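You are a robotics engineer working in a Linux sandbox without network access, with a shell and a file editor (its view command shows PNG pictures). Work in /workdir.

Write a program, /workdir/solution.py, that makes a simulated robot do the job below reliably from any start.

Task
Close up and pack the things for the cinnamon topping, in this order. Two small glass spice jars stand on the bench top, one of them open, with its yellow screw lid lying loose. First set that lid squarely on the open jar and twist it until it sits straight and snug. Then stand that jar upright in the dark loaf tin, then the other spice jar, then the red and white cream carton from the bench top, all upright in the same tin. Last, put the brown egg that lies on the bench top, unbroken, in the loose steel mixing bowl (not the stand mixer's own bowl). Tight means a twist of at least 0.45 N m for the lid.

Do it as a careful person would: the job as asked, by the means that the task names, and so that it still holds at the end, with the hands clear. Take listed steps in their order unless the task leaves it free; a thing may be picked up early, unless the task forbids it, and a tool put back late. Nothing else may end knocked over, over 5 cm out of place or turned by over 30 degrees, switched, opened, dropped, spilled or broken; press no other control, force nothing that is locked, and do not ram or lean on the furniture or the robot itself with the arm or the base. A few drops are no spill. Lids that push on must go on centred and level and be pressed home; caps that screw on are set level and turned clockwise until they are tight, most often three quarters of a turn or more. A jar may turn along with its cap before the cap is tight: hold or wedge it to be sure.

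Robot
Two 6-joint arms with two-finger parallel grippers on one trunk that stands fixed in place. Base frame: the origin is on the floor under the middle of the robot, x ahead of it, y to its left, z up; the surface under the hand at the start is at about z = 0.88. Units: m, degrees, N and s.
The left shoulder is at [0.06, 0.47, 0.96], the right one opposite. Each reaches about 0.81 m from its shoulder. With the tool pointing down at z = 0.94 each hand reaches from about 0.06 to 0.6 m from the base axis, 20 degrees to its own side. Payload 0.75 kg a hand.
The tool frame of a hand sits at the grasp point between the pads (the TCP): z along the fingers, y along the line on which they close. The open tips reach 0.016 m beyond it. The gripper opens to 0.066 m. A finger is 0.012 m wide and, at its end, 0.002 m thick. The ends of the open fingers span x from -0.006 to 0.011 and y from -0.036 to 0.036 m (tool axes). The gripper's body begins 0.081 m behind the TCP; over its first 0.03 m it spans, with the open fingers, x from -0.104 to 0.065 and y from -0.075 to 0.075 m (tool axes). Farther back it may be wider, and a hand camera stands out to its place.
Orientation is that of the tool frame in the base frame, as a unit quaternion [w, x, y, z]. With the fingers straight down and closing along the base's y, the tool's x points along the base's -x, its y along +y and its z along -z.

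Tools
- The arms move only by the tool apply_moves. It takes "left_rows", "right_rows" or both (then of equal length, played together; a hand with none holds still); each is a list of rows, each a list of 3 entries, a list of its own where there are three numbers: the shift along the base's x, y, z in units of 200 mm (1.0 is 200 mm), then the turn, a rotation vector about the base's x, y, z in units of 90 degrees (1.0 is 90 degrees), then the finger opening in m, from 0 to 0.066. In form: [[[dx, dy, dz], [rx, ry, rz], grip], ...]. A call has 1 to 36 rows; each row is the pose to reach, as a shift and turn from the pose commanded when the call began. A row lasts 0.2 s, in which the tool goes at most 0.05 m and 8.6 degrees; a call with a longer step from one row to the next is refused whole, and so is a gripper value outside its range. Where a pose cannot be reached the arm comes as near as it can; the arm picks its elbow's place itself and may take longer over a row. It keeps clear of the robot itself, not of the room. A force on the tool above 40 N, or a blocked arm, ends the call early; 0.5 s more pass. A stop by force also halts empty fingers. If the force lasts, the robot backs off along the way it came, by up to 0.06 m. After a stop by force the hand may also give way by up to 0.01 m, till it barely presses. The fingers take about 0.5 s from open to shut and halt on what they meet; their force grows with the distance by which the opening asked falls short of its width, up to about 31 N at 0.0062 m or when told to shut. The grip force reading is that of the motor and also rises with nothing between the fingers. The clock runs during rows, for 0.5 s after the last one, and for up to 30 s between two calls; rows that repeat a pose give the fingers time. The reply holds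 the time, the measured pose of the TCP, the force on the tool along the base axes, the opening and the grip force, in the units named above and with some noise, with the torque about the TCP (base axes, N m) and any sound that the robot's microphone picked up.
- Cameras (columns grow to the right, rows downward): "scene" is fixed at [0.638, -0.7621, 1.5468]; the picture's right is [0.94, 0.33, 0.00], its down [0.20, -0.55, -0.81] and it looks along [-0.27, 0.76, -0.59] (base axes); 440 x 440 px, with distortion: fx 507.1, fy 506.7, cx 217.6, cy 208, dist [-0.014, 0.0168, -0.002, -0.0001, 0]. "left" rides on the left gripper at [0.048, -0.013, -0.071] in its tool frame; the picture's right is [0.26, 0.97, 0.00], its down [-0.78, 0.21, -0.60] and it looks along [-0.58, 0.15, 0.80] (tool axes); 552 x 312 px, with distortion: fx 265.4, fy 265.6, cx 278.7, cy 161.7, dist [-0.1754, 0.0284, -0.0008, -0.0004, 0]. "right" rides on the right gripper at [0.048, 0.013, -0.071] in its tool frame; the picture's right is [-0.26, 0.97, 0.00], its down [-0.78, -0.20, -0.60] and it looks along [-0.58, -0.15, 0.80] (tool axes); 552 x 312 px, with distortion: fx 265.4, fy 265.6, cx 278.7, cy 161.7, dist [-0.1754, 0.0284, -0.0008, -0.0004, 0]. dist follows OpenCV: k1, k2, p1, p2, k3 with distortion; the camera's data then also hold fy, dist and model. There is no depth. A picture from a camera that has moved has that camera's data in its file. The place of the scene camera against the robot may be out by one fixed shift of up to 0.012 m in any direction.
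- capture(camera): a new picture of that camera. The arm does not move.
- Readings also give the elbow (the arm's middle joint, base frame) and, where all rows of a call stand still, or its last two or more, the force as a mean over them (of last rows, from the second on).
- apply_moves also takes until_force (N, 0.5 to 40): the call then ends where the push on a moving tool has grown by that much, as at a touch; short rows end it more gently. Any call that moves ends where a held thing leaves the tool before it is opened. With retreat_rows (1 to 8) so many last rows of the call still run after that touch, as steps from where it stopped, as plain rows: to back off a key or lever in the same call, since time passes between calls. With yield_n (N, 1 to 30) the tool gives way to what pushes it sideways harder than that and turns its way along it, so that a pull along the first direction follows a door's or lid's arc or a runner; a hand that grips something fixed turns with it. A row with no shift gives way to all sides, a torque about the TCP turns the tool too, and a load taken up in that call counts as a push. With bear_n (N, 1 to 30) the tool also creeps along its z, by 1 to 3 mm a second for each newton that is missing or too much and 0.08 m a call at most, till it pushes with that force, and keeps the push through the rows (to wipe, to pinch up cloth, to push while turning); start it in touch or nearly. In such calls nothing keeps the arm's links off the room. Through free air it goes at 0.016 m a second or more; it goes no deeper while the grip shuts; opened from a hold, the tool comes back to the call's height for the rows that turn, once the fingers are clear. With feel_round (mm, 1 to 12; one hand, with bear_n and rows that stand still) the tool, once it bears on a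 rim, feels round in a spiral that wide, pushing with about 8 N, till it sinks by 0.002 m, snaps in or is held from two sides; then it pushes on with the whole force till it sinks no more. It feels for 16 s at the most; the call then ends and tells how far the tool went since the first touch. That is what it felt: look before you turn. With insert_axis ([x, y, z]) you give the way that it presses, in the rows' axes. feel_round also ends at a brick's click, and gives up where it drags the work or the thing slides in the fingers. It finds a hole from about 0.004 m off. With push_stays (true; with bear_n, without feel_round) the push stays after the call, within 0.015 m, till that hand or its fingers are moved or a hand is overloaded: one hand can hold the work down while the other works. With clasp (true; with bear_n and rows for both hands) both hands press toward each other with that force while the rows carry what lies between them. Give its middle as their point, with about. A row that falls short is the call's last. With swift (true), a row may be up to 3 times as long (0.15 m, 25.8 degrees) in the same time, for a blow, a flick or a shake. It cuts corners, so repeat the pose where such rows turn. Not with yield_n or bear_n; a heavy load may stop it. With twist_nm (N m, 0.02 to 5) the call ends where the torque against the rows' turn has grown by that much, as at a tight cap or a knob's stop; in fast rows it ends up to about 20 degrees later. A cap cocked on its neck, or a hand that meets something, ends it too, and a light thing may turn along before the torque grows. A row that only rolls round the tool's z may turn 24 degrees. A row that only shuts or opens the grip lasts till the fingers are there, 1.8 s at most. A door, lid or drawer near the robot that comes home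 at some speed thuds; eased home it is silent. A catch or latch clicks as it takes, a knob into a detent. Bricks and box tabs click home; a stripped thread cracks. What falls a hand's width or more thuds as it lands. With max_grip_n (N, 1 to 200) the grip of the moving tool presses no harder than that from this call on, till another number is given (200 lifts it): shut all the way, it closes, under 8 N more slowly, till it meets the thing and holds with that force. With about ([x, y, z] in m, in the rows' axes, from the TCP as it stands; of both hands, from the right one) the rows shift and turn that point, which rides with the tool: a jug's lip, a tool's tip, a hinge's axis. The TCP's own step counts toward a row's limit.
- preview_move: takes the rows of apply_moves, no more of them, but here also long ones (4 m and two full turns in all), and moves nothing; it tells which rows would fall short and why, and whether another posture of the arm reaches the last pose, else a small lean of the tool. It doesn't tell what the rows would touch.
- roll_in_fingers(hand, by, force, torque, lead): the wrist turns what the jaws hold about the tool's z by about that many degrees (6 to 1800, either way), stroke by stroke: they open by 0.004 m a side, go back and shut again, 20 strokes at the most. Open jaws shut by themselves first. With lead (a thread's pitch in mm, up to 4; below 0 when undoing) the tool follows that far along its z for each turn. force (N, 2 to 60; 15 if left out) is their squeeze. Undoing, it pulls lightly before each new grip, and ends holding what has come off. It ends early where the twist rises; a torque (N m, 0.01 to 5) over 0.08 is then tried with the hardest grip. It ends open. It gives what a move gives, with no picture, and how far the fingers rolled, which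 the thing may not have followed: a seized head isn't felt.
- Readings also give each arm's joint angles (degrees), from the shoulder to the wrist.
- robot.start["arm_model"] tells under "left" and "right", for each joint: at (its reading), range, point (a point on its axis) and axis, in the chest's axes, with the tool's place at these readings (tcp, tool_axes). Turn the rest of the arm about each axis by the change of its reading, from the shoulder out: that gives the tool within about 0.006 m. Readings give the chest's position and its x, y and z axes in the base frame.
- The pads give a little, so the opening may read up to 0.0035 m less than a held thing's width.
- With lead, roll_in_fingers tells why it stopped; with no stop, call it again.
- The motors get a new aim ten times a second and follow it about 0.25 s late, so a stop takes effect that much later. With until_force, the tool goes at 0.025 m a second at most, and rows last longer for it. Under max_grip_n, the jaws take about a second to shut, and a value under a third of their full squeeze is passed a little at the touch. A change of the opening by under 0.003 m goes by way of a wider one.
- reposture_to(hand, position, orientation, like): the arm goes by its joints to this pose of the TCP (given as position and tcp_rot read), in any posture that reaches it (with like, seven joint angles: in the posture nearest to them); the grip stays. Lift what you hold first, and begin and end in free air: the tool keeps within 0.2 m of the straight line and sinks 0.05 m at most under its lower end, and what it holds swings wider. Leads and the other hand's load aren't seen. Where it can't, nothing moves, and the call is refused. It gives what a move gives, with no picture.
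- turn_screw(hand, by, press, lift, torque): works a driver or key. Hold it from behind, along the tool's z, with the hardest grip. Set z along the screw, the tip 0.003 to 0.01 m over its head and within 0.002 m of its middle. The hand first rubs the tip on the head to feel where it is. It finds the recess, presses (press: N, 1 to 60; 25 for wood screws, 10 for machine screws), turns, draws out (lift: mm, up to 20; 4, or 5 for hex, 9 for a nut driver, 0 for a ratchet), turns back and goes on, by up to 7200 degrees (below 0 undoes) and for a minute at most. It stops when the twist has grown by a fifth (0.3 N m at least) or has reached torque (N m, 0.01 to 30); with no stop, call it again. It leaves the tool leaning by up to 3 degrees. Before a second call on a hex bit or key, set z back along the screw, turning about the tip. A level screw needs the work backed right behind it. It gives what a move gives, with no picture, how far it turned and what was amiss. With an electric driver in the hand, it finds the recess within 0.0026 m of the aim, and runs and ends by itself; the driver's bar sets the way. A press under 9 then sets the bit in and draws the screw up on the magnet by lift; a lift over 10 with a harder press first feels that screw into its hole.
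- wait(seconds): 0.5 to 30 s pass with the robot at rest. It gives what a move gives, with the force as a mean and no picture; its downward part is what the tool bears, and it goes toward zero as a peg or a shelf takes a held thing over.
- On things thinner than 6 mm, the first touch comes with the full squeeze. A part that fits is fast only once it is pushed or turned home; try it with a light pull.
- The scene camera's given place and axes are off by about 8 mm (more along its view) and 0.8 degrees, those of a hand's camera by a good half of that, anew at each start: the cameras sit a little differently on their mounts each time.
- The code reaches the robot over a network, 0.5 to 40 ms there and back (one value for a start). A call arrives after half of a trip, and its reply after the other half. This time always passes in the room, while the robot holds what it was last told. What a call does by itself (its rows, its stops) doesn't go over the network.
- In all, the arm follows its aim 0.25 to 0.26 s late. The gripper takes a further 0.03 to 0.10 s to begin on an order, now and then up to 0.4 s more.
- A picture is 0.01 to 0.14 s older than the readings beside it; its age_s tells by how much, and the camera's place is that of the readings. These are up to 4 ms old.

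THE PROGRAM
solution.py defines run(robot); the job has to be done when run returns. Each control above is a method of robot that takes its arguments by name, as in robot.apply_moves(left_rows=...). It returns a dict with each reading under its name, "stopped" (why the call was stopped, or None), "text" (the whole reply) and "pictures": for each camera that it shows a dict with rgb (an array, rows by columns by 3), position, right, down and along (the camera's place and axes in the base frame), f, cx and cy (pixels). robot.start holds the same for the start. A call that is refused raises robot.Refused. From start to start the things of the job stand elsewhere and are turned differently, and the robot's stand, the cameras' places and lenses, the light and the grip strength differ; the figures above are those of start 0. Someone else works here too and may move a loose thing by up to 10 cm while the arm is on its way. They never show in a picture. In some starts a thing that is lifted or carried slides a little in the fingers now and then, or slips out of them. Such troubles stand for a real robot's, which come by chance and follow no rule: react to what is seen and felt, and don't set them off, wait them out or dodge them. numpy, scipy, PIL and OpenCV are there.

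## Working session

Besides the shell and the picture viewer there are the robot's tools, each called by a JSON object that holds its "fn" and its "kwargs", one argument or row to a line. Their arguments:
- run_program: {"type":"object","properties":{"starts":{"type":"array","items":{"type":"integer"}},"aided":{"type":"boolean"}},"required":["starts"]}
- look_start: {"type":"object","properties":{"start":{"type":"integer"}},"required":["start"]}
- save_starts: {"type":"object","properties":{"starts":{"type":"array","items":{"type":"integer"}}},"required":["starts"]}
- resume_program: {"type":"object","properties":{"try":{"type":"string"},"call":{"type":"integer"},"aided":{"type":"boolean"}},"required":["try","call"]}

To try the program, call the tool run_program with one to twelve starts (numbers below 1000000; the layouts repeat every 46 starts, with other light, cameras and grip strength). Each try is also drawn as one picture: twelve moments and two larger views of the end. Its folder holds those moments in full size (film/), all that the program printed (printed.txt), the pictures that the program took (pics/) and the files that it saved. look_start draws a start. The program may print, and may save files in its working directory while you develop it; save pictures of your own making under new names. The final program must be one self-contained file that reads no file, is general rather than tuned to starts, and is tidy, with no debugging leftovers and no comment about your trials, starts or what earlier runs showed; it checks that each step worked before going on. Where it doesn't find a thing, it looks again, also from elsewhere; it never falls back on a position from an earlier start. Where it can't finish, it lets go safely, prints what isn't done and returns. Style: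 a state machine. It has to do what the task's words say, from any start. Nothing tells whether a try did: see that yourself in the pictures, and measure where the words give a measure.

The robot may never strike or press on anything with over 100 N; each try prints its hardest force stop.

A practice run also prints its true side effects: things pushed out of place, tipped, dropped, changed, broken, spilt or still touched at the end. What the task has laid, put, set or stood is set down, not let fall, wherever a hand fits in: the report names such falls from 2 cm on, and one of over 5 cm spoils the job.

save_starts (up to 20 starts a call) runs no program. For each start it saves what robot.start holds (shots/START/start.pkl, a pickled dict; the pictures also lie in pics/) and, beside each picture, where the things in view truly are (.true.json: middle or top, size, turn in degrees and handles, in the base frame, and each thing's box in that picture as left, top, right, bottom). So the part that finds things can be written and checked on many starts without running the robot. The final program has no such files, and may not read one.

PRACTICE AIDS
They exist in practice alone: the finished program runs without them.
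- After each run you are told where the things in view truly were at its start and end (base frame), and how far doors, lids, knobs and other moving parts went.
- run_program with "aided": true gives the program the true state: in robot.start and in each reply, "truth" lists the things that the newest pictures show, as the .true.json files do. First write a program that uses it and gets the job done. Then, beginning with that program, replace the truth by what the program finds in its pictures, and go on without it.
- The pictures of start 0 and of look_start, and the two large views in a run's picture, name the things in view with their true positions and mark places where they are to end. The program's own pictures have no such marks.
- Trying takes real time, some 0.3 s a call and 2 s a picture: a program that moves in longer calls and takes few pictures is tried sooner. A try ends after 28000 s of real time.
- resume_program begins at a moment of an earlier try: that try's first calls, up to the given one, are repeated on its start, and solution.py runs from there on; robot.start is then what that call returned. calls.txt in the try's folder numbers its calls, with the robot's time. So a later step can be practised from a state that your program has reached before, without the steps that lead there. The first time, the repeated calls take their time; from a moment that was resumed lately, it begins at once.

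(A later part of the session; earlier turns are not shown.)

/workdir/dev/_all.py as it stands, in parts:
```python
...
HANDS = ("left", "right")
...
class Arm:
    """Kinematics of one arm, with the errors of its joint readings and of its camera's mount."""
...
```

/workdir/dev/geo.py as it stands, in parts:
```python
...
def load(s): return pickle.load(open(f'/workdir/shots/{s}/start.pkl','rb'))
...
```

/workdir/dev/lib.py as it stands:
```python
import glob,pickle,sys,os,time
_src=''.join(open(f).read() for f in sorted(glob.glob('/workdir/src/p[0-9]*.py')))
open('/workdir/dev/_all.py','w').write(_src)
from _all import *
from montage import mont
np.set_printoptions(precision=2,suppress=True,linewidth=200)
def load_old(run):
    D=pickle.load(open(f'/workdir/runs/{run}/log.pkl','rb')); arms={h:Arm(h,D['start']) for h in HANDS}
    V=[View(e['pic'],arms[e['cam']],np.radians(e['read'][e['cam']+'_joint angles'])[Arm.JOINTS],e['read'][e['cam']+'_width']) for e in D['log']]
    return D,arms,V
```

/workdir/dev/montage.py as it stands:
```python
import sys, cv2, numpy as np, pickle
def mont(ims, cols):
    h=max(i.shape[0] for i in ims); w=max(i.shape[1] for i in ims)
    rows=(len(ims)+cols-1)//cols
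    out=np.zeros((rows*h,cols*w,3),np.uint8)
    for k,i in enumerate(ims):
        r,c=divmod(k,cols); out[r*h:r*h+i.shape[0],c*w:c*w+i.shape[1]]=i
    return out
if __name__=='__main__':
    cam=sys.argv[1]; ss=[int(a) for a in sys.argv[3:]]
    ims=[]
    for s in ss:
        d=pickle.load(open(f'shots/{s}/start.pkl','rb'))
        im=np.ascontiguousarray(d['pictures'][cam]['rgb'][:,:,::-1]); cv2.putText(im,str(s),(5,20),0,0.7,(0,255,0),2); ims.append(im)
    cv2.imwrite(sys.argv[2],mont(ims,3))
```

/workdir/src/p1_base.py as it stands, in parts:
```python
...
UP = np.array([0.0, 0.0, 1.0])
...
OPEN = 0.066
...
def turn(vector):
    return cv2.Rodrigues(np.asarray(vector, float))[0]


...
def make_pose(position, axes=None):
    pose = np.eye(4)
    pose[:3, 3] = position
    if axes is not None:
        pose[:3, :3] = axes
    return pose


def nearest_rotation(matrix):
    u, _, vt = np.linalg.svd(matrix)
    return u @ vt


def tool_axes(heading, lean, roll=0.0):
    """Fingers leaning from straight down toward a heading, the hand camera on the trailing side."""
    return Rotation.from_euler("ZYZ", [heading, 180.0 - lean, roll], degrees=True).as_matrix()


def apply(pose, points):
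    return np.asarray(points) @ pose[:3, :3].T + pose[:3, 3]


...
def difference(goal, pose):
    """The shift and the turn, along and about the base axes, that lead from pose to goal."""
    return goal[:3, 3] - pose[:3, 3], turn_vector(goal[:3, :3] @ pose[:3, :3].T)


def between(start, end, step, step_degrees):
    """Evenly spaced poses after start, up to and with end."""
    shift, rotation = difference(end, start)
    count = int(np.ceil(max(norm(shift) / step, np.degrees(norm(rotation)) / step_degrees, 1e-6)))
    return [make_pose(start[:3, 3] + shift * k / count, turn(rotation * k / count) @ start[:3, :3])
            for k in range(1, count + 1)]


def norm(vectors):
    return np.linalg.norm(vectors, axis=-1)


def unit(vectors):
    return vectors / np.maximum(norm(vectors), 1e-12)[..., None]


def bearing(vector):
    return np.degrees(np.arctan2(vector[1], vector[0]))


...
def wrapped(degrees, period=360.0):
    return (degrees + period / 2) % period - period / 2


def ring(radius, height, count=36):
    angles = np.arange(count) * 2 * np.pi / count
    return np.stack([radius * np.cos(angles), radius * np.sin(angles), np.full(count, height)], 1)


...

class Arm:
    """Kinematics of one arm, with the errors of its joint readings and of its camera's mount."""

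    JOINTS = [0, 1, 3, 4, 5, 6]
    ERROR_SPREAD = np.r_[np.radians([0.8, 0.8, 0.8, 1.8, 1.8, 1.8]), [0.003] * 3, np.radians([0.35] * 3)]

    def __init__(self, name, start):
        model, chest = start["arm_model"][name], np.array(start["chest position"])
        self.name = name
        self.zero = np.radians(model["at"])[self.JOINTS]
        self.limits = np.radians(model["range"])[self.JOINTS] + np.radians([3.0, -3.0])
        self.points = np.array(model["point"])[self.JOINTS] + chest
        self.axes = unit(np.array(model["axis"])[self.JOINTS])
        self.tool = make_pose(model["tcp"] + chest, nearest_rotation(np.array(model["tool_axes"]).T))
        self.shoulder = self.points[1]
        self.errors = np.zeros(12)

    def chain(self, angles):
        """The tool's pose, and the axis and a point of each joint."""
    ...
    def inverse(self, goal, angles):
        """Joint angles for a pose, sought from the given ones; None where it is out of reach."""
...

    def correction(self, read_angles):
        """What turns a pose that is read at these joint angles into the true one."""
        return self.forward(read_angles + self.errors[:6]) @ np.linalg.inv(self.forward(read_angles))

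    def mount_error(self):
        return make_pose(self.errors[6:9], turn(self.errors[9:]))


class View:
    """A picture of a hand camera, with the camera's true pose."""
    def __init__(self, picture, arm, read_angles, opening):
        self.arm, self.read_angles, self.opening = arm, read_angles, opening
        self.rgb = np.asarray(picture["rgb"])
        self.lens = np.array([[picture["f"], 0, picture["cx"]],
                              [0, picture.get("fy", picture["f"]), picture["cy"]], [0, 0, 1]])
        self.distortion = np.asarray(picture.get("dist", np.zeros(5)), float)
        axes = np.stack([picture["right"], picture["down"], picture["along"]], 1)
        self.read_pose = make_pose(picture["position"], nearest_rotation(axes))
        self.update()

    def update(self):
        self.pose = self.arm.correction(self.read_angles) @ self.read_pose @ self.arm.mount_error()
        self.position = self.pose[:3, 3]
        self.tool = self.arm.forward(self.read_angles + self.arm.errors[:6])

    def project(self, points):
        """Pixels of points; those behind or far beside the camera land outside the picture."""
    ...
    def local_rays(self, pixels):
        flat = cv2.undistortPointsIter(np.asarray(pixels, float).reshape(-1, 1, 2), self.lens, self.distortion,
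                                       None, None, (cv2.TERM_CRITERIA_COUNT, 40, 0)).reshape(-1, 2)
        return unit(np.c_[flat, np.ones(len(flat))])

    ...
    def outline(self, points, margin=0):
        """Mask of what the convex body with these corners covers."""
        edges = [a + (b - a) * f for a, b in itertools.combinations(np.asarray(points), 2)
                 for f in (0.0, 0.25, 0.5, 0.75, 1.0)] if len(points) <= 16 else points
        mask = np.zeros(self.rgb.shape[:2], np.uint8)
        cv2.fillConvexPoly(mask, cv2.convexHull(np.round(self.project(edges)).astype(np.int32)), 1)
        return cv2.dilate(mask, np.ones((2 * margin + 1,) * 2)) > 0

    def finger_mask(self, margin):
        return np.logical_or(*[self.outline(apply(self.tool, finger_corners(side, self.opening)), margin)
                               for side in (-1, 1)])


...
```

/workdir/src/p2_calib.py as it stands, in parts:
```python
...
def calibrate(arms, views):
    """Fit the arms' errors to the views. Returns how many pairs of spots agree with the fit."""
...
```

```bash
cd /workdir/dev; cat > design.py <<'E'
from lib import *
D,arms,V=load_old('004_start3')
rs=np.random.RandomState(int(sys.argv[1]))
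PT=np.vstack([pickle.load(open(f'pose_004_start{s}.pkl','rb'))[3] for s in (0,3,7)]); PT=PT[rs.choice(len(PT),700,replace=False)]
PT=PT[(np.abs(PT[:,:2])<2).all(1)]
v0={h:[v for v in V if v.arm.name==h][0] for h in HANDS}
mount={h:np.linalg.inv(v0[h].tool)@v0[h].pose for h in HANDS}; free={h:~v0[h].finger_mask(16) for h in HANDS}
def jac(h,q,c):
    T,A,P=arms[h].chain(q); R=(T@mount[h])[:3,:3]
    Jm=np.zeros((6,24)); o=0 if h=='left' else 12
    Jm[:3,o:o+6]=np.cross(A,c-P).T; Jm[3:,o:o+6]=A.T; return Jm,R,o
def solve(h,T):
    a=arms[h]; q=a.zero.copy()
    for X in between(a.tool,T,.08,20):
        q=a.inverse(X,q)
        if q is None or q[4]<0.4: return None
    return q
gx,gy=np.meshgrid(np.arange(.27,.8,.04),np.arange(-.44,.46,.04)); G=np.c_[gx.ravel(),gy.ravel(),0*gx.ravel()+.92]
G=G[(G[:,0]<0.62)|(G[:,1]<-0.05)]
def vis(h,C,P):
    v=v0[h]; v.pose=C; v.position=C[:3,3]; uv=np.round(v.project(P)).astype(int)
    ok=(uv[:,0]>8)&(uv[:,0]<544)&(uv[:,1]>8)&(uv[:,1]<304); ok[ok]=free[h][uv[ok,1],uv[ok,0]]; return ok
cand={h:[] for h in HANDS}
for h,sg in(('left',1),('right',-1)):
    while len(cand[h])<350:
        p=np.round([rs.uniform(.12,.5),sg*rs.uniform(-.05,.55),rs.uniform(1.08,1.3)],2)
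        ax=np.round(np.array([bearing(p-arms[h].shoulder)+rs.uniform(-75,75),rs.uniform(-20,45),rs.uniform(-90,90)*(rs.rand()<.6)])/5)*5
        T=make_pose(p,tool_axes(*ax))
        if h=='left' and p[0]>.42 and p[1]>.25: continue
        if apply(T,[[.065,0,-.08],[0,.075,-.09],[0,-.075,-.09],[-.104,0,-.1]])[:,2].min()<1.09: continue
        q=solve(h,T)
        if q is None or q[4]>np.radians(118) or abs(q[3])>1.1 or abs(q[5])>2.4 or q[2]<0.55: continue
        C=T@mount[h]; Jm,R,o=jac(h,q,C[:3,3]); Jm[:3,o+6:o+9]=R; Jm[3:,o+9:o+12]=R
        d=PT-C[:3,3]; dg=G-C[:3,3]
        cand[h].append(dict(h=h,p=p,ax=ax,C=C,J=Jm,ok=vis(h,C,PT),ray=unit(d),dist=norm(d),cov=vis(h,C,G)&(unit(dg)[:,2]<-0.55)&(norm(dg)<0.6),q=q))
def pair(a,b):
    ok=a['ok']&b['ok']; ra,rb=a['ray'][ok],b['ray'][ok]; base=b['C'][:3,3]-a['C'][:3,3]
    if norm(base)<.03 or ok.sum()<5: return 0
    ang=np.arccos(np.clip((ra*rb).sum(1),-1,1)); w=0.35*np.exp(-(ang/0.35)**2)*np.exp(-(np.log(a['dist'][ok]/b['dist'][ok])/0.6)**2)
    if w.sum()<4: return 0
    n=np.cross(ra,rb); den=np.sqrt(norm(np.cross(base,ra))**2+norm(np.cross(base,rb))**2)
    g=(n@(b['J'][:3]-a['J'][:3])+np.cross(ra,np.cross(rb,base))@a['J'][3:]+np.cross(rb,np.cross(base,ra))@b['J'][3:])/den[:,None]
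    return (g*w[:,None]).T@g/(0.8/265)**2/max(1,w.sum()/40)**0.5
rows=[]
for h,p,ax in(('right',[.33,-.1,.97],(50,0)),('right',[.49,-.03,.97],(45,45)),('right',[.45,-.3,.91],(20,20)),('left',[.33,-.1,.93],(-65,60)),('left',[.45,.3,.98],(-20,30)),('left',[.49,.06,.97],(-45,45))):
    T=make_pose(p,tool_axes(*ax)); q=solve(h,T); Jm,R,o=jac(h,q,T[:3,3]); rows+= [Jm[:3]*1000*np.array([[.5],[.5],[1]]),Jm[3:]*57.3*3]
for o in(0,12): rows.append(np.eye(24)[o+6:o+9]*1000*2)
W=np.vstack(rows); P0=np.diag(1/np.r_[Arm.ERROR_SPREAD,Arm.ERROR_SPREAD]**2)
def cost(H,S):
    cov=sum(c['cov'].astype(float) for c in S)
    return np.trace(W@np.linalg.solve(H,W.T))+60*np.mean(np.maximum(0,3-cov)**2)/3
N=11; S=[cand[h][i] for h in HANDS for i in range(N)]; cache={}
def pc(a,b):
    k=(id(a),id(b))
    if k not in cache: cache[k]=pair(a,b)
    return cache[k]
for it in range(4):
    for i in rs.permutation(2*N):
        rest=S[:i]+S[i+1:]; H=P0+sum(pc(a,b) for a,b in itertools.combinations(rest,2))
        cs=[cost(H+sum(pc(c,b) for b in rest),rest+[c]) if all(c is not b for b in rest) else 1e9 for c in cand[S[i]['h']]]
        S[i]=cand[S[i]['h']][int(np.argmin(cs))]
        if len(cache)>60000: cache.clear()
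    print(it,min(cs),flush=True)
H=P0+sum(pc(a,b) for a,b in itertools.combinations(S,2)); sd=np.sqrt(np.diag(W@np.linalg.solve(H,W.T))); print(sd)
print(np.bincount(sum(c['cov'].astype(int) for c in S)))
for c in sorted(S,key=lambda c:(c['h'],c['p'][1])): print(c['h'],c['p'],c['ax'],np.degrees(c['q']).round())
E
time python3 design.py 0
```

```text
Traceback (most recent call last):
  File "/workdir/dev/design.py", line 46, in <module>
    T=make_pose(p,tool_axes(*ax)); q=solve(h,T); Jm,R,o=jac(h,q,T[:3,3]); rows+= [Jm[:3]*1000*np.array([[.5],[.5],[1]]),Jm[3:]*57.3*3]
                                                        ~~~^^^^^^^^^^^^^
  File "/workdir/dev/design.py", line 9, in jac
    T,A,P=arms[h].chain(q); R=(T@mount[h])[:3,:3]
          ~~~~~~~~~~~~~^^^
  File "/workdir/dev/_all.py", line 120, in chain
    for axis, point, angle in zip(self.axes, self.points, angles - self.zero):
                                                          ~~~~~~~^~~~~~~~~~~
TypeError: unsupported operand type(s) for -: 'NoneType' and 'float'

real	0m7.026s
user	0m7.062s
sys	0m0.084s
```

```bash
cd /workdir/src; python3 - <<'E'
s=open('p1_base.py').read()
a=s.index("        self.shoulder = self.points[1]\n"); b=s.index("    def correction(")
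s=s[:a]+'''        self.tool, self.axes, self.points = self.chain(np.zeros(6))
        self.zero = np.zeros(6)
        self.shoulder = self.points[1]
        self.errors = np.zeros(12)

    def chain(self, angles):
        """The tool's pose, and the axis and a point of each joint."""
        pose, axes, points = np.eye(4), [], []
        for axis, point, angle in zip(self.axes, self.points, angles - self.zero):
            axes.append(pose[:3, :3] @ axis)
            points.append(apply(pose, point))
            rotation = turn(axis * angle)
            pose = pose @ make_pose(point - rotation @ point, rotation)
        return pose @ self.tool, np.array(axes), np.array(points)

    def forward(self, angles):
        return self.chain(angles)[0]

    def inverse(self, goal, near):
        """Joint angles for a pose, with the elbow up and nearest to the given ones; None if out of reach."""
        upper, lower = self.points[2] - self.shoulder, self.points[4] - self.points[2]
        wrist = apply(goal, (self.points[4] - self.tool[:3, 3]) @ self.tool[:3, :3]) - self.shoulder
        a, b, c = norm(upper), norm(lower), norm(wrist)
        if not 0.1 < c < a + b - self.SLACK:
            return None
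        heading, rise = np.arctan2(wrist[1], wrist[0]), np.arcsin(wrist[2] / c)
        upper_rise = rise + np.arccos((a * a + c * c - b * b) / (2 * a * c))
        lower_rise = rise - np.arccos((b * b + c * c - a * a) / (2 * b * c))
        pitch = np.arctan2(upper[2], upper[0]) - upper_rise
        first = [heading * np.sign(self.axes[0, 2]), pitch, np.arctan2(lower[2], lower[0]) - lower_rise - pitch]
        rest = turn([0, -first[1] - first[2], 0]) @ turn(-heading * UP) @ goal[:3, :3] @ self.tool[:3, :3].T
        roll, bend = np.arctan2(rest[1, 2], rest[0, 2]), np.arccos(np.clip(rest[2, 2], -1, 1))
        both = np.arctan2(rest[1, 0] - rest[0, 1], rest[0, 0] + rest[1, 1])
        options = []
        for roll, bend in ((roll, bend), (roll + np.pi, -bend)):
            last = np.array([roll * np.sign(self.axes[3, 2]), bend, (both - roll) * np.sign(self.axes[5, 2])])
            options.append(np.r_[first, near[3:] + wrapped(last - near[3:], 2 * np.pi)])
        angles = min(options, key=lambda option: norm(option - near))
        return angles if np.all((angles > self.limits[:, 0]) & (angles < self.limits[:, 1])) else None

'''+s[b:]
s=s.replace('''    ERROR_SPREAD =''','''    SLACK = 0.003
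    ERROR_SPREAD =''')
s=s.replace("np.radians([0.8, 0.8, 0.8, 1.8, 1.8, 1.8])","np.radians([0.35, 0.35, 0.35, 1.8, 1.8, 2.5])")
open('p1_base.py','w').write(s)
E
cd ../dev; cat > t_ik.py <<'E'
from lib import *
D,arms,V=load_old('004_start3'); rs=np.random.RandomState(0)
for h,a in arms.items():
    print(a.axes.round(3).tolist(),a.points.round(4).tolist(),a.tool.round(3).tolist())
    er=[]
    for k in range(300):
        q=np.radians([rs.uniform(-20,80),rs.uniform(-40,50),rs.uniform(30,120),rs.uniform(-80,80),rs.uniform(-60,120),rs.uniform(-170,170)])
        T=a.forward(q); q2=a.inverse(T,q+rs.randn(6)*0.1)
        if q2 is None: continue
        d=difference(T,a.forward(q2)); er.append([norm(d[0])*1000,np.degrees(norm(d[1]))])
    print(len(er),np.max(er,0))
E
python3 t_ik.py; sed -i 's/a=arms\[h\]; q=a.zero.copy()/a=arms[h]; q=a.inverse(T,np.radians([30,0,80,0,80,0]))/; /for X in between(a.tool,T,.08,20):/d; /q=a.inverse(X,q)/d; s/        if q is None or q\[4\]<0.4: return None/    if q is None or (q[4]<0.4 and T[2,3]>1): return None/; s/\[.33,-.1,.93\],(-65,60)/[.33,-.1,.93],(-65,45)/' design.py; time python3 design.py 0
```

```text
[[0.0, 0.0, -1.0], [-0.0, 1.0, 0.0], [-0.0, 1.0, -0.0], [-0.0, 0.0, -1.0], [-0.0, 1.0, -0.0], [0.0, -0.0, -1.0]] [[0.0599, 0.4702, 0.9118], [0.0599, 0.4702, 0.9599], [0.1194, 0.4702, 1.2599], [0.1194, 0.4702, 1.46], [0.1194, 0.4702, 1.5599], [0.1194, 0.4703, 1.6647]] [[1.0, 0.001, -0.001, 0.119], [-0.001, 1.0, 0.0, 0.47], [0.001, -0.0, 1.0, 1.76], [0.0, 0.0, 0.0, 1.0]]
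294 [0.18 0.01]
[[0.0, 0.0, 1.0], [-0.0, 1.0, 0.0], [-0.0, 1.0, 0.0], [0.0, 0.0, 1.0], [-0.0, 1.0, -0.0], [0.0, 0.0, 1.0]] [[0.0599, -0.4698, 0.9119], [0.0599, -0.4698, 0.9599], [0.1195, -0.4698, 1.2599], [0.1195, -0.4698, 1.4599], [0.1195, -0.4698, 1.5599], [0.1195, -0.4698, 1.6646]] [[1.0, -0.001, -0.001, 0.119], [0.001, 1.0, 0.0, -0.47], [0.001, -0.0, 1.0, 1.76], [0.0, 0.0, 0.0, 1.0]]
286 [0.13 0.01]
0 10.102280277130996
1 9.94408810191402
2 9.944088101914993
3 9.944088101915241
[0.15 0.13 0.29 0.08 0.08 1.05 0.19 0.19 0.33 0.52 0.53 0.75 0.15 0.16 0.25 0.34 0.15 0.99 0.15 0.11 0.28 0.32 0.66 0.74 0.11 0.11 0.19 0.49 0.19 0.9  0.13 0.14 0.26 0.52 0.52 0.74 0.85 0.57 0.5
 0.84 0.64 0.51]
[ 0  0  0 58 52 41 25 22 20 20 11  7  1]
left [0.18 0.02 1.1 ] [-15.  20. -45.] [ 83.  16.  63. -18.  93. 111.]
left [0.2  0.07 1.24] [-50.  40.  -0.] [ 79.  -4.  69. -19.  80.  26.]
left [0.21 0.07 1.17] [-50.  20.   0.] [73.  4. 66. -8. 92. 22.]
left [0.24 0.08 1.18] [10. 20. -0.] [ 74.  19.  42. -22. 115.  74.]
left [0.45 0.14 1.21] [-50.  35. -45.] [37. 14. 48.  7. 83. 34.]
left [0.27 0.18 1.2 ] [-30.  35.  -0.] [ 65. -16.  87. -19.  80.  33.]
left [0.27 0.29 1.16] [-70.  -5.   0.] [ 42. -10.  82.  -3. 113. -29.]
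left [0.21 0.3  1.14] [-55.  35. -50.] [ 42. -45. 118.   8.  74.  37.]
left [0.34 0.31 1.29] [-70.  40. -80.] [  9. -12.  65.  35. 101.  34.]
left [0.26 0.37 1.17] [-20.  30.  85.] [ 32. -41. 108.  -6.  84. -74.]
left [0.2  0.51 1.18] [ 5. 30. 75.] [ -37.  -52.  109.   16.   97. -102.]
right [ 0.47 -0.25  1.17] [50. 25. 85.] [24.  9. 60. 11. 88. 60.]
right [ 0.5  -0.24  1.16] [-20.  30.  35.] [ 37.  20.  49. -25.  94.  87.]
right [ 0.18 -0.24  1.25] [25. 35. 80.] [ 85. -25.  84. -30. 101. 129.]
right [ 0.47 -0.2   1.25] [ 5. 40.  0.] [ 42.  15.  41. -23.  91.  30.]
right [ 0.42 -0.19  1.18] [ 60.  10. -40.] [ 36.  23.  33.   4. 114. -62.]
right [ 0.29 -0.19  1.13] [ 10.  25. -65.] [ 61. -10.  91. -19.  83. -14.]
right [ 0.3  -0.19  1.24] [35. 15. -0.] [ 52.   3.  51.  -5. 112.  14.]
right [ 0.3  -0.18  1.14] [-15. -15. -30.] [ 44.  11.  62.  14. 115.  34.]
right [ 0.42 -0.14  1.11] [-25.   5.  -0.] [ 44.  32.  33.  -5. 113.  67.]
right [ 0.43 -0.12  1.19] [10. 35.  0.] [ 52.  17.  48. -23.  87.  38.]
right [ 0.22 -0.05  1.16] [10. 25. 15.] [ 79.  14.  55. -24. 100.  78.]
real	0m5.679s
user	0m5.799s
sys	0m0.080s
```

```bash
cd /workdir/src; python3 - <<'E'
s=open('p1_base.py').read()
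s=s.replace('''        self.shoulder = self.points[1]
        self.errors''','''        self.shoulder = self.points[1]
        self.mount = np.linalg.inv(read_tool(start, name)) @ read_camera(start["pictures"][name])
        self.errors''')
s=s.replace('''        axes = np.stack([picture["right"], picture["down"], picture["along"]], 1)
        self.read_pose = make_pose(picture["position"], nearest_rotation(axes))
''','''        self.read_pose = read_camera(picture)
''')
s=s.replace('''        self.pose = self.arm.correction(self.read_angles) @ self.read_pose @ self.arm.mount_error()
        self.position = self.pose[:3, 3]
        self.tool = self.arm.forward(self.read_angles + self.arm.errors[:6])
''','''        seat = self.arm.correction(self.read_angles) @ self.read_pose
        self.pose = seat @ self.arm.mount_error()
        self.position = self.pose[:3, 3]
        self.tool = seat @ np.linalg.inv(self.arm.mount)
''')
s=s.replace('''class Arm:
''','''def read_tool(readings, name):
    w, x, y, z = readings[name + "_tcp_rot"]
    return make_pose(readings[name + "_position"], Rotation.from_quat([x, y, z, w]).as_matrix())


def read_camera(picture):
    axes = np.stack([picture["right"], picture["down"], picture["along"]], 1)
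    return make_pose(picture["position"], nearest_rotation(axes))


class Arm:
''')
open('p1_base.py','w').write(s)
E
cat > p5_hand.py <<'E'


# ---------------------------------------------------------------------------------------------
# Moving a hand
# ---------------------------------------------------------------------------------------------

class Setback(Exception):
    """A step did not work as planned."""


class Hand:
    """One arm. Its joints rest within a dead band of their command, so each move pushes every joint
    through that band and then lets the command fall back to where the joint stands."""

    DEAD_BAND = np.radians([0.15, 0.6, 0.45, 0.0, 0.1, 0.0])

    def __init__(self, robot, name, readings):
        self.robot, self.name, self.readings = robot, name, readings
        self.arm = Arm(name, robot.start)
        self.grip = OPEN

    def read_angles(self):
        return np.radians(self.readings[self.name + "_joint angles"])[Arm.JOINTS]

    def angles(self):
        return self.read_angles() + self.arm.errors[:6]

    def pose(self):
        return self.arm.correction(self.read_angles()) @ read_tool(self.readings, self.name)

    def width(self):
        return self.readings[self.name + "_width"]

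    def look(self):
        picture = self.robot.capture(camera=self.name)["pictures"][self.name]
        return View(picture, self.arm, self.read_angles(), self.width())

    def send(self, origin, commands, **options):
        """Play commanded poses from the one commanded now. Returns why the hand stopped, if it did."""
        poses = []
        for command in commands:
            poses += between(poses[-1] if poses else origin, command, 0.045, 8.0)
        for first in range(0, len(poses), 36):
            steps = [difference(pose, poses[first - 1] if first else origin) for pose in poses[first:first + 36]]
            rows = [[list(shift / 0.2), list(rotation / (np.pi / 2)), self.grip] for shift, rotation in steps]
            self.readings.update(self.robot.apply_moves(**{self.name + "_rows": rows}, **options))
            if self.readings["stopped"]:
                break
        return self.readings["stopped"]

    def joint_path(self, goals, step=0.03, step_degrees=6.0, start=None):
        """Joint angles along straight lines through the goals; None if the arm cannot follow them."""
        path = [self.angles() if start is None else start]
        pose = self.pose() if start is None else self.arm.forward(start)
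        for goal in goals:
            for pose in between(pose, goal, step, step_degrees):
                angles = self.arm.inverse(pose, path[-1])
                if angles is None or np.abs(angles - path[-1])[3:].max() > 0.7:
                    return None
                path.append(angles)
        return np.array(path)

    def follow(self, path, **options):
        """Run along a path of joint angles that begins at the present ones."""
        steps = np.diff(path, axis=0)
        read = path[1:] - self.arm.errors[:6]
        pushed = read + self.DEAD_BAND * np.tanh(steps / np.radians(0.03))
        commands = [self.arm.forward(angles) for angles in [*pushed, pushed[-1], pushed[-1], read[-1]]]
        return self.send(read_tool(self.readings, self.name), commands, **options)

    def move(self, *goals, step=0.03, step_degrees=6.0, **options):
        path = self.joint_path(goals, step, step_degrees)
        if path is None:
            raise Setback(f"the {self.name} arm cannot reach a pose")
        if self.follow(path, **options):
            raise Setback(f"the {self.name} arm was stopped: {self.readings['stopped']}")

    def settle(self, goal, tolerance=0.001, tries=4):
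        """Correct the pose until it is within the tolerance."""
        for _ in range(tries):
            shift, rotation = difference(goal, self.pose())
            if norm(shift) < tolerance and norm(rotation) < 10 * tolerance:
                break
            self.move(goal)

    def set_grip(self, opening, **options):
        self.grip = opening
        return self.send(np.eye(4), [np.eye(4)] * 2, **options)
E
cd ../dev; cat > rec.py <<'E'


# ======== development recorder (not part of the final program) ========
import pickle as _pickle, builtins as _b, traceback as _tb, sys as _sys
class _Rec:
    def __init__(s,robot):
        s._r=robot; s.start=robot.start; s.Refused=robot.Refused; s.calls=[]; s.truth=robot.start.get('truth'); s.t=0; s.notes=[]
    def __getattr__(s,n):
        f=getattr(s._r,n)
        def g(**kw):
            r=f(**kw); s.truth=r.get('truth',s.truth); s.t=r.get('time',s.t)
            fr=_sys._getframe(1); st=[]
            while fr and len(st)<7: st.append(fr.f_code.co_name); fr=fr.f_back
            c=dict(r); c['pictures']={k:{**p,'rgb':cv2.imencode('.png',np.asarray(p['rgb']))[1]} for k,p in r.get('pictures',{}).items()}
            s.calls.append((n,kw,c,st)); return r
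        return g
_run=run; _F=None; REC=None
def log(*a):
    _b.print(f'[{len(REC.calls)} {REC.t:.0f}s]',*a,file=_F,flush=True)
def run(robot):
    global _F,REC
    np.set_printoptions(precision=4,suppress=True,linewidth=200)
    REC=_Rec(robot); _F=open('out.txt','w')
    try: _run(REC)
    except Exception:
        log(_tb.format_exc()); raise
    finally:
        _F.close(); _pickle.dump(dict(start=dict(robot.start),calls=REC.calls,notes=REC.notes),open('log.pkl','wb'))
E
cat > exp/common.py <<'E'

SURVEY = {
    "left": [(0.20, 0.51, 1.18, 5, 30, 75), (0.26, 0.37, 1.17, -20, 30, 85), (0.27, 0.29, 1.16, -70, -5, 0),
             (0.21, 0.30, 1.14, -55, 35, -50), (0.34, 0.31, 1.29, -70, 40, -80), (0.45, 0.14, 1.21, -50, 35, -45),
             (0.27, 0.18, 1.20, -30, 35, 0), (0.20, 0.07, 1.24, -50, 40, 0), (0.21, 0.07, 1.17, -50, 20, 0),
             (0.18, 0.02, 1.10, -15, 20, -45), (0.24, 0.08, 1.18, 10, 20, 0)],
    "right": [(0.18, -0.24, 1.25, 25, 35, 80), (0.50, -0.24, 1.16, -20, 30, 35), (0.47, -0.25, 1.17, 50, 25, 85),
              (0.47, -0.20, 1.25, 5, 40, 0), (0.43, -0.12, 1.19, 10, 35, 0), (0.42, -0.14, 1.11, -25, 5, 0),
              (0.22, -0.05, 1.16, 10, 25, 15), (0.30, -0.18, 1.14, -15, -15, -30), (0.29, -0.19, 1.13, 10, 25, -65),
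              (0.42, -0.19, 1.18, 60, 10, -40), (0.30, -0.19, 1.24, 35, 15, 0)],
}
def survey(robot):
    readings = dict(robot.start)
    hands = {n: Hand(robot, n, readings) for n in HANDS}
    park = {n: make_pose([0.2, s * 0.52, 1.17], tool_axes(0, 15)) for n, s in zip(HANDS, (1, -1))}
    views = []
    hands["right"].move(park["right"])
    for n in HANDS:
        h = hands[n]
        for row in SURVEY[n]:
            T = make_pose(row[:3], tool_axes(*row[3:]))
            q = h.arm.inverse(T, np.radians([30, 0, 80, 0, 80, 0])); q0 = h.angles()
            k = int(np.ceil(np.abs((q - q0) * [1.5, 1.5, 1.5, 1, 1, 1]).max() / np.radians(7)))
            if h.follow(np.linspace(q0, q, k + 1)): log('stopped', readings['stopped'])
            d = difference(T, h.pose()); log(n, d[0] * 1000, np.degrees(d[1]))
            views.append(h.look())
        if n == "left": h.move(park[n])
    log('calib', calibrate([h.arm for h in hands.values()], views))
    return hands, views
E
cat > exp/survey.py <<'E'
def run(robot):
    hands, views = survey(robot)
    robot.capture(camera='scene')
E
cat > /workdir/dev/bx.sh <<'E'
#!/bin/bash
# build an experiment: bx.sh name
cd /workdir; cat src/p[1-6]*.py dev/exp/common.py dev/exp/$1.py dev/rec.py > solution.py; python3 -c "import solution"
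E
chmod +x bx.sh; ./bx.sh survey
```

```text
(no output)
```

{"fn": "run_program", "kwargs": {
  "starts": [0,1,2,6,10,12,17,27],
  "aided": true
}}

```text
start 0: the program ran to its end; ended at 81 s after 47 calls; force stops 0; side effects: none; picture: runs/007_start0/film.png
truly, at the start (base frame, m): spice jar middle [0.4, -0.166, 0.93], turned 113.0 degrees; tin top [0.416, 0.02, 0.884], turned 93.0 degrees; spice jar middle [0.299, 0.19, 0.93], turned 9.0 degrees; single cream carton middle [0.435, 0.357, 0.946], turned -38.0 degrees; egg middle [0.285, -0.323, 0.899], turned 34.0 degrees; bowl top [0.661, -0.28, 0.884], turned -158.0 degrees; lid middle [0.435, 0.357, 1.011], turned -38.0 degrees; lid middle [0.31, -0.12, 0.889], turned -90.0 degrees; loaf tin middle [0.416, 0.02, 0.915], turned 93.0 degrees; lid middle [0.299, 0.19, 0.974], turned 9.0 degrees; stand mixer beater middle [0.7, 0.49, 1.011], turned to 0.0 degrees (shut 0.0, open 180.0); mixer bowl middle [0.7, 0.472, 0.996], turned -90.0 degrees; microwave power dial middle [0.646, 0.741, 1.074], turned to 180.0 degrees (shut 0.0, open 180.0)
truly, at the end (base frame, m): spice jar middle [0.4, -0.166, 0.93], turned 113.0 degrees; tin top [0.416, 0.02, 0.884], turned 93.0 degrees; spice jar middle [0.299, 0.19, 0.93], turned 9.0 degrees; single cream carton middle [0.435, 0.357, 0.946], turned -38.0 degrees; egg middle [0.285, -0.323, 0.899], turned 34.0 degrees; bowl top [0.661, -0.28, 0.884], turned -158.0 degrees; lid middle [0.435, 0.357, 1.011], turned -38.0 degrees; lid middle [0.31, -0.12, 0.889], turned -90.0 degrees; lid middle [0.299, 0.19, 0.974], turned 9.0 degrees; loaf tin middle [0.416, 0.02, 0.915], turned 93.0 degrees
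truly, parts that move: stand mixer beater turns from 0 (shut) to 180 (open) degrees: 0 at the start, 0 to 0 on the way, 0 at the end; microwave power dial turns from 0 (shut) to 180 (open) degrees: 180 at the start, 180 to 180 on the way, 180 at the end

start 1: the program ran to its end; ended at 81 s after 47 calls; force stops 0; side effects: none; picture: runs/007_start1/film.png
truly, at the start (base frame, m): spice jar middle [0.318, -0.239, 0.93], turned 40.0 degrees; spice jar middle [0.311, 0.03, 0.93], turned -108.0 degrees; single cream carton middle [0.437, 0.253, 0.946], turned -158.0 degrees; egg middle [0.355, -0.222, 0.9], turned 8.0 degrees; lid middle [0.31, -0.12, 0.889], turned -90.0 degrees; lid middle [0.437, 0.253, 1.011], turned -158.0 degrees; lid middle [0.311, 0.03, 0.974], turned -108.0 degrees; loaf tin middle [0.44, 0.0, 0.915], turned -90.0 degrees; stand mixer beater middle [0.7, 0.49, 1.011], turned to 0.0 degrees (shut 0.0, open 180.0); mixer bowl middle [0.7, 0.472, 0.996], turned -90.0 degrees; microwave power dial middle [0.646, 0.741, 1.074], turned to 180.0 degrees (shut 0.0, open 180.0)
truly, at the end (base frame, m): spice jar middle [0.318, -0.239, 0.93], turned 40.0 degrees; tin top [0.44, 0.0, 0.884], turned -90.0 degrees; spice jar middle [0.311, 0.03, 0.93], turned -108.0 degrees; single cream carton middle [0.437, 0.253, 0.946], turned -158.0 degrees; egg middle [0.355, -0.222, 0.9], turned 8.0 degrees; lid middle [0.311, 0.03, 0.974], turned -108.0 degrees; lid middle [0.31, -0.12, 0.889], turned -90.0 degrees; lid middle [0.437, 0.253, 1.011], turned -158.0 degrees; loaf tin middle [0.44, 0.0, 0.915], turned -90.0 degrees
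truly, parts that move: stand mixer beater turns from 0 (shut) to 180 (open) degrees: 0 at the start, 0 to 0 on the way, 0 at the end; microwave power dial turns from 0 (shut) to 180 (open) degrees: 180 at the start, 180 to 180 on the way, 180 at the end; top steel cabinet drawer slides from 0 (shut) to 475 (open) mm: 0 at the start, 0 to 0 on the way, 0 at the end

start 2: the program ran to its end; ended at 82 s after 47 calls; force stops 0; side effects: none; picture: runs/007_start2/film.png
truly, at the start (base frame, m): spice jar middle [0.386, -0.049, 0.93], turned -70.0 degrees; tin top [0.417, 0.143, 0.884], turned -95.0 degrees; spice jar middle [0.294, 0.373, 0.93], turned -116.0 degrees; single cream carton middle [0.402, 0.339, 0.946], turned -178.0 degrees; egg middle [0.421, -0.27, 0.899], turned 144.0 degrees; lid middle [0.402, 0.339, 1.011], turned -178.0 degrees; lid middle [0.294, 0.373, 0.974], turned -116.0 degrees; loaf tin middle [0.417, 0.143, 0.915], turned -95.0 degrees; baking tray middle [0.384, -0.653, 0.893], turned -82.0 degrees; stiff baking liner middle [0.384, -0.653, 0.882], turned -82.0 degrees; lid middle [0.31, -0.02, 0.889], turned -90.0 degrees; raw bun middle [0.616, 0.18, 0.902]; raw dough twist middle [0.403, -0.778, 0.894]; raw bun middle [0.62, 0.365, 0.905]; small baking tray middle [0.645, 0.27, 0.893], turned -92.0 degrees
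truly, at the end (base frame, m): spice jar middle [0.386, -0.049, 0.93], turned -70.0 degrees; tin top [0.417, 0.143, 0.884], turned -95.0 degrees; spice jar middle [0.294, 0.373, 0.93], turned -116.0 degrees; single cream carton middle [0.402, 0.339, 0.946], turned -178.0 degrees; egg middle [0.421, -0.27, 0.899], turned 144.0 degrees; bowl top [0.623, -0.192, 0.884], turned -50.0 degrees; lid middle [0.294, 0.373, 0.974], turned -116.0 degrees; lid middle [0.31, -0.02, 0.889], turned -90.0 degrees
truly, parts that move: top steel cabinet drawer slides from 0 (shut) to 475 (open) mm: 0 at the start, 0 to 0 on the way, 0 at the end

start 6: the program ran to its end; ended at 85 s after 47 calls; force stops 0; side effects: none; picture: runs/007_start6/film.png
truly, at the start (base frame, m): spice jar middle [0.273, -0.133, 0.93], turned 174.0 degrees; tin top [0.427, 0.105, 0.884], turned -93.0 degrees; spice jar middle [0.289, 0.227, 0.93], turned -7.0 degrees; single cream carton middle [0.402, 0.346, 0.946], turned -38.0 degrees; egg middle [0.268, -0.345, 0.899], turned -45.0 degrees; bowl top [0.638, -0.232, 0.884], turned 31.0 degrees; lid middle [0.289, 0.227, 0.974], turned -7.0 degrees; lid middle [0.31, -0.07, 0.889], turned -90.0 degrees; loaf tin middle [0.427, 0.105, 0.915], turned -93.0 degrees; lid middle [0.402, 0.346, 1.011], turned -38.0 degrees; raw bun middle [0.616, 0.13, 0.902]
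truly, at the end (base frame, m): spice jar middle [0.273, -0.133, 0.93], turned 174.0 degrees; tin top [0.427, 0.105, 0.884], turned -93.0 degrees; spice jar middle [0.289, 0.227, 0.93], turned -7.0 degrees; single cream carton middle [0.402, 0.346, 0.946], turned -38.0 degrees; egg middle [0.268, -0.345, 0.899], turned -45.0 degrees; bowl top [0.638, -0.232, 0.884], turned 31.0 degrees; lid middle [0.402, 0.346, 1.011], turned -38.0 degrees; lid middle [0.31, -0.07, 0.889], turned -90.0 degrees; lid middle [0.289, 0.227, 0.974], turned -7.0 degrees

start 10: the program ran to its end; ended at 84 s after 47 calls; force stops 0; side effects: none; picture: runs/007_start10/film.png
truly, at the start (base frame, m): spice jar middle [0.447, -0.194, 0.93], turned -153.0 degrees; tin top [0.466, 0.089, 0.884], turned 179.0 degrees; spice jar middle [0.387, 0.358, 0.93], turned -6.0 degrees; single cream carton middle [0.49, 0.413, 0.946], turned -41.0 degrees; egg middle [0.492, -0.254, 0.9], turned -20.0 degrees; lid middle [0.41, -0.07, 0.889], turned -90.0 degrees; loaf tin middle [0.466, 0.089, 0.915], turned 179.0 degrees; lid middle [0.387, 0.358, 0.974], turned -6.0 degrees; lid middle [0.49, 0.413, 1.011], turned -41.0 degrees
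truly, at the end (base frame, m): spice jar middle [0.447, -0.194, 0.93], turned -153.0 degrees; tin top [0.466, 0.089, 0.884], turned 179.0 degrees; spice jar middle [0.387, 0.358, 0.93], turned -6.0 degrees; single cream carton middle [0.49, 0.413, 0.946], turned -41.0 degrees; egg middle [0.492, -0.254, 0.9], turned -20.0 degrees; lid middle [0.387, 0.358, 0.974], turned -6.0 degrees; lid middle [0.49, 0.413, 1.011], turned -41.0 degrees; lid middle [0.41, -0.07, 0.889], turned -90.0 degrees
truly, parts that move: top steel cabinet drawer slides from 0 (shut) to 475 (open) mm: 0 at the start, 0 to 0 on the way, 0 at the end

start 12: the program ran to its end; ended at 81 s after 47 calls; force stops 0; side effects: none; picture: runs/007_start12/film.png
truly, at the start (base frame, m): spice jar middle [0.371, -0.206, 0.93], turned 178.0 degrees; tin top [0.49, 0.05, 0.884], turned -90.0 degrees; spice jar middle [0.383, 0.272, 0.93], turned -43.0 degrees; single cream carton middle [0.485, 0.329, 0.946], turned 167.0 degrees; egg middle [0.586, -0.346, 0.9], turned 76.0 degrees; bowl top [0.74, -0.187, 0.884], turned -92.0 degrees; lid middle [0.485, 0.329, 1.011], turned 167.0 degrees; lid middle [0.383, 0.272, 0.974], turned -43.0 degrees; lid middle [0.36, -0.07, 0.889], turned -90.0 degrees; loaf tin middle [0.49, 0.05, 0.915], turned -90.0 degrees
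truly, at the end (base frame, m): spice jar middle [0.371, -0.206, 0.93], turned 178.0 degrees; tin top [0.49, 0.05, 0.884], turned -90.0 degrees; spice jar middle [0.383, 0.272, 0.93], turned -43.0 degrees; single cream carton middle [0.485, 0.329, 0.946], turned 167.0 degrees; egg middle [0.586, -0.346, 0.9], turned 76.0 degrees; bowl top [0.74, -0.187, 0.884], turned -92.0 degrees; lid middle [0.383, 0.272, 0.974], turned -43.0 degrees; lid middle [0.36, -0.07, 0.889], turned -90.0 degrees; lid middle [0.485, 0.329, 1.011], turned 167.0 degrees; loaf tin middle [0.49, 0.05, 0.915], turned -90.0 degrees

start 17: the program ran to its end; ended at 84 s after 47 calls; force stops 0; side effects: none; picture: runs/007_start17/film.png
truly, at the start (base frame, m): spice jar middle [0.451, -0.253, 0.93], turned -50.0 degrees; spice jar middle [0.421, 0.11, 0.93], turned -3.0 degrees; single cream carton middle [0.491, 0.331, 0.946], turned -154.0 degrees; egg middle [0.579, -0.312, 0.899], turned 172.0 degrees; lid middle [0.421, 0.11, 0.974], turned -3.0 degrees; lid middle [0.41, -0.07, 0.889], turned -90.0 degrees; lid middle [0.491, 0.331, 1.011], turned -154.0 degrees; loaf tin middle [0.54, 0.05, 0.915], turned -90.0 degrees
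truly, at the end (base frame, m): spice jar middle [0.451, -0.253, 0.93], turned -50.0 degrees; tin top [0.54, 0.05, 0.884], turned -90.0 degrees; spice jar middle [0.421, 0.11, 0.93], turned -3.0 degrees; single cream carton middle [0.491, 0.331, 0.946], turned -154.0 degrees; egg middle [0.579, -0.312, 0.899], turned 172.0 degrees; lid middle [0.41, -0.07, 0.889], turned -90.0 degrees; lid middle [0.491, 0.331, 1.011], turned -154.0 degrees; lid middle [0.421, 0.11, 0.974], turned -3.0 degrees
truly, parts that move: top steel cabinet drawer slides from 0 (shut) to 475 (open) mm: 0 at the start, 0 to 0 on the way, 0 at the end

start 27: the program ran to its end; ended at 83 s after 47 calls; force stops 0; side effects: none; picture: runs/007_start27/film.png
truly, at the start (base frame, m): spice jar middle [0.537, -0.158, 0.93], turned -108.0 degrees; tin top [0.54, 0.05, 0.884], turned -90.0 degrees; spice jar middle [0.425, 0.1, 0.93], turned -156.0 degrees; single cream carton middle [0.469, 0.25, 0.946], turned -17.0 degrees; egg middle [0.502, -0.39, 0.899], turned -57.0 degrees; bowl top [0.712, -0.123, 0.884], turned -89.0 degrees; lid middle [0.425, 0.1, 0.974], turned -156.0 degrees; lid middle [0.469, 0.25, 1.011], turned -17.0 degrees; lid middle [0.41, -0.07, 0.889], turned -90.0 degrees; loaf tin middle [0.54, 0.05, 0.915], turned -90.0 degrees
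truly, at the end (base frame, m): spice jar middle [0.537, -0.158, 0.93], turned -108.0 degrees; tin top [0.54, 0.05, 0.884], turned -90.0 degrees; spice jar middle [0.425, 0.1, 0.93], turned -156.0 degrees; single cream carton middle [0.469, 0.25, 0.946], turned -17.0 degrees; egg middle [0.502, -0.39, 0.899], turned -57.0 degrees; bowl top [0.712, -0.123, 0.884], turned -89.0 degrees; lid middle [0.41, -0.07, 0.889], turned -90.0 degrees; lid middle [0.425, 0.1, 0.974], turned -156.0 degrees; lid middle [0.469, 0.25, 1.011], turned -17.0 degrees
truly, parts that move: top steel cabinet drawer slides from 0 (shut) to 475 (open) mm: 0 at the start, 0 to 0 on the way, 0 at the end
```

```bash
cd /workdir/dev; cat >> lib.py <<'E'
def load(run,calib=True,nsurvey=22):
    """returns D, arms, views (each with .call, .stack, .truth), things"""
    D=pickle.load(open(f'/workdir/runs/{run}/log.pkl','rb')); arms={h:Arm(h,D['start']) for h in HANDS}
    rd=dict(D['start']); V=[]; D['scene']=[]
    for k,(n,kw,r,st) in enumerate(D['calls']):
        if n=='capture':
            h=kw['camera']; p=dict(r['pictures'][h]); p['rgb']=cv2.imdecode(p['rgb'],1)
            if h=='scene': D['scene'].append(p); continue
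            v=View(p,arms[h],np.radians(rd[h+'_joint angles'])[Arm.JOINTS],rd[h+'_width']); v.call=k+1; v.stack=st; v.truth=r.get('truth'); V.append(v)
        elif 'time' in r: rd.update(r)
    if calib:
        f=f'/workdir/dev/cache/{run}.pkl'; os.makedirs('/workdir/dev/cache',exist_ok=True)
        if calib=='new' or not os.path.exists(f):
            calibrate(list(arms.values()),V[:nsurvey]); pickle.dump({h:a.errors for h,a in arms.items()},open(f,'wb'))
        for h,e in pickle.load(open(f,'rb')).items(): arms[h].errors=e
        for v in V: v.update()
    return D,arms,V
def true_things(D):
    T={}
    for tr in [D['start'].get('truth')]+[c[2].get('truth') for c in D['calls'][:47]]:
        for t in tr or []:
            c=np.array(t.get('centre',t.get('top'))); n=t['name']
            if n=='lid': n='lid' if c[2]<.9 else 'jarlid' if c[2]<1 else 'cap'
            n={'single cream carton':'carton','loaf tin':'tin','tin':'x','steel mixing bowl':'bowl'}.get(n,n)
            T.setdefault(n+(f'{c[1]:.3f}' if n=='spice jar' else ''),(c,t.get('yaw'),t))
    for k in [k for k in T if k.startswith('spice')]:
        v=T.pop(k); T['jar2' if norm(v[0][:2]-T['jarlid'][0][:2])<.01 else 'jar1']=v
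    return T
def bgr(v): return np.ascontiguousarray(v.rgb[:,:,::-1])
def draw(im,v,P,col=(0,255,0),s=1):
    for u in v.project(P):
        if abs(u).max()<2000: cv2.circle(im,tuple(np.round(((u+.5)*s-.5)*8).astype(int)),4 if s==1 else 8,col,-1,cv2.LINE_AA,3)
def label(im,t): cv2.putText(im,str(t),(4,14),0,0.5,(0,255,0),1); return im
SURV=sorted(os.path.basename(p) for p in glob.glob('/workdir/runs/007_*'))
E
head -30 ../runs/007_start12/out.txt | tail -16 | cut -c1-100; cat > t2.py <<'E'
from lib import *
for run in SURV:
    D,arms,V=load(run); T=true_things(D)
    o=[]
    for h in HANDS:
      for nm,r,hh in(('lid',.0195,.009),('jarlid',.0195,.009),('cap',.0135,.0055)):
        c=T[nm][0]; A=np.zeros((3,3));b=np.zeros(3);n=0
        for v in V:
            if v.arm.name!=h: continue
            P=c+np.vstack([ring(r,-hh),ring(r,hh)]); m=v.outline(P); md=v.outline(P,4)
            if m.sum()<100 or md[0].any() or md[-1].any() or md[:,0].any() or md[:,-1].any() or (md&v.finger_mask(5)).any(): continue
            f=v.rgb.astype(float); y=((f[...,1]-f[...,2]>60)&(f[...,1]>.55*f[...,0])&(f[...,0]>130))&md
            if not .8<y.sum()/m.sum()<1.1: continue
            hull=cv2.convexHull(v.project(P).astype(np.float32)); M=cv2.moments(hull); ce=np.array([M['m10'],M['m01']])/M['m00']
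            px=np.argwhere(y).mean(0)[::-1]-ce+v.project(c); d=v.local_rays(px)[0]@v.pose[:3,:3].T; M=np.eye(3)-np.outer(d,d); A+=M;b+=M@v.position;n+=1
        if n>=3: o.append(f"{h[0]} {nm}({n}){((np.linalg.solve(A,b)-c)*1000).round(1)}")
    print(run,*o); 
    if 'bowl' in T: print('    ',T['bowl'][2])
D,arms,V=load('007_start17'); ims=[]
for i,v in enumerate(V):
    im=bgr(v); m=v.finger_mask(0).astype(np.uint8); im[cv2.dilate(m,np.ones((2,2)))>m]=(255,0,0); ims.append(label(im,i))
cv2.imwrite('m1.png',cv2.resize(mont(ims,4),None,fx=.75,fy=.75,interpolation=cv2.INTER_AREA))
E
python3 t2.py
```

```text
[16 29s] left [ 0.9 -0.5 -0.4] [ 0.0345 -0.1472 -0.094 ]
[18 30s] left [-0.2 -0.8 -0.6] [ 0.1412  0.3969 -0.032 ]
[20 34s] left [0.9 0.5 2.1] [-1.1521  0.744   0.0868]
[22 37s] left [-0.4  0.4 -3.9] [ 0.3434 -0.6669 -0.2026]
[25 47s] right [ 1.  -2.5  1.7] [ 1.504  -0.1035 -0.0063]
[27 50s] right [-1.7  1.2  4.8] [-0.308  -0.4881  0.5346]
[29 53s] right [-4.   0.3  8.2] [-0.0252 -1.142   0.3014]
[31 56s] right [ 2.9 -1.4 -8.9] [-0.7872 -0.3327 -1.5147]
[33 58s] right [ 1.7 -0.1  2.2] [ 0.4972 -0.1248 -0.3177]
[35 61s] right [-0.9  2.6 -4. ] [0.5647 0.7514 0.4642]
[37 64s] right [ 1.2 -4.9 10.3] [ 1.4569 -0.1896 -0.3477]
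[39 66s] right [-4.3  2.9 -4.3] [-0.5255 -1.3857  1.9011]
[41 70s] right [ 4.  -0.3 -1.5] [ 0.3829 -1.2024 -1.3528]
[43 74s] right [-2.1  0.7 -1.5] [-0.9681 -0.6072  0.7894]
[45 78s] right [-1.3 -3.5  3.1] [ 2.05   -0.1177 -0.3439]
[46 78s] calib 1462
007_start0 l jarlid(5)[-4.8 -1.9  0.2] l cap(3)[-4.4 -3.2  3.1] r lid(3)[-5.2 -0.9  0.5]
     {'name': 'bowl', 'top': [0.661, -0.28, 0.884], 'size': [0.064, 0.064], 'yaw': -158.0}
007_start1 l cap(5)[-1.9  0.2  2.9] r lid(3)[-2.7  3.   2. ]
     {'name': 'steel mixing bowl', 'centre': [0.673, -0.258, 0.927], 'size': [0.19, 0.187, 0.095], 'yaw': 154.0, 'tilt': 0, 'foot_top_z': [0.88, 0.975]}
007_start10 l lid(4)[ 7.2 -4.8  3. ] l jarlid(3)[ 4.3 -4.9  6.4] r lid(3)[ 6.8 -2.7  6.6]
     {'name': 'steel mixing bowl', 'centre': [0.711, -0.244, 0.927], 'size': [0.19, 0.187, 0.095], 'yaw': 111.0, 'tilt': 0, 'foot_top_z': [0.88, 0.975]}
007_start12 l lid(3)[-0.9  4.3  4.7] l jarlid(6)[-3.9  3.5  2.4] l cap(3)[-2.4  6.5 -0.9] r lid(3)[-0.1  5.   2.8]
     {'name': 'bowl', 'top': [0.74, -0.187, 0.884], 'size': [0.064, 0.064], 'yaw': -92.0}
007_start17 l lid(4)[-3.  -0.2  1.7] l jarlid(9)[-0.6 -1.4  1.1] r lid(3)[-1.8  0.8  0.3]
     {'name': 'steel mixing bowl', 'centre': [0.694, -0.217, 0.927], 'size': [0.19, 0.187, 0.095], 'yaw': 97.0, 'tilt': 0, 'foot_top_z': [0.88, 0.975]}
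007_start2 l lid(3)[-1.4  3.5  1.5]
     {'name': 'steel mixing bowl', 'centre': [0.623, -0.192, 0.927], 'size': [0.19, 0.187, 0.095], 'yaw': -50.0, 'tilt': 0, 'foot_top_z': [0.88, 0.975]}
007_start27 l lid(4)[-3.   1.3 -0.4] l jarlid(8)[-3.   1.8 -0. ] l cap(3)[-3.9  1.8 -0.3] r lid(4)[-4.3  2.   3.5]
     {'name': 'bowl', 'top': [0.712, -0.123, 0.884], 'size': [0.064, 0.064], 'yaw': -89.0}
007_start6 l jarlid(3)[-1.9  3.9 -1.9] l cap(4)[-3.9  2.9  0.4]
     {'name': 'bowl', 'top': [0.638, -0.232, 0.884], 'size': [0.064, 0.064], 'yaw': 31.0}
```

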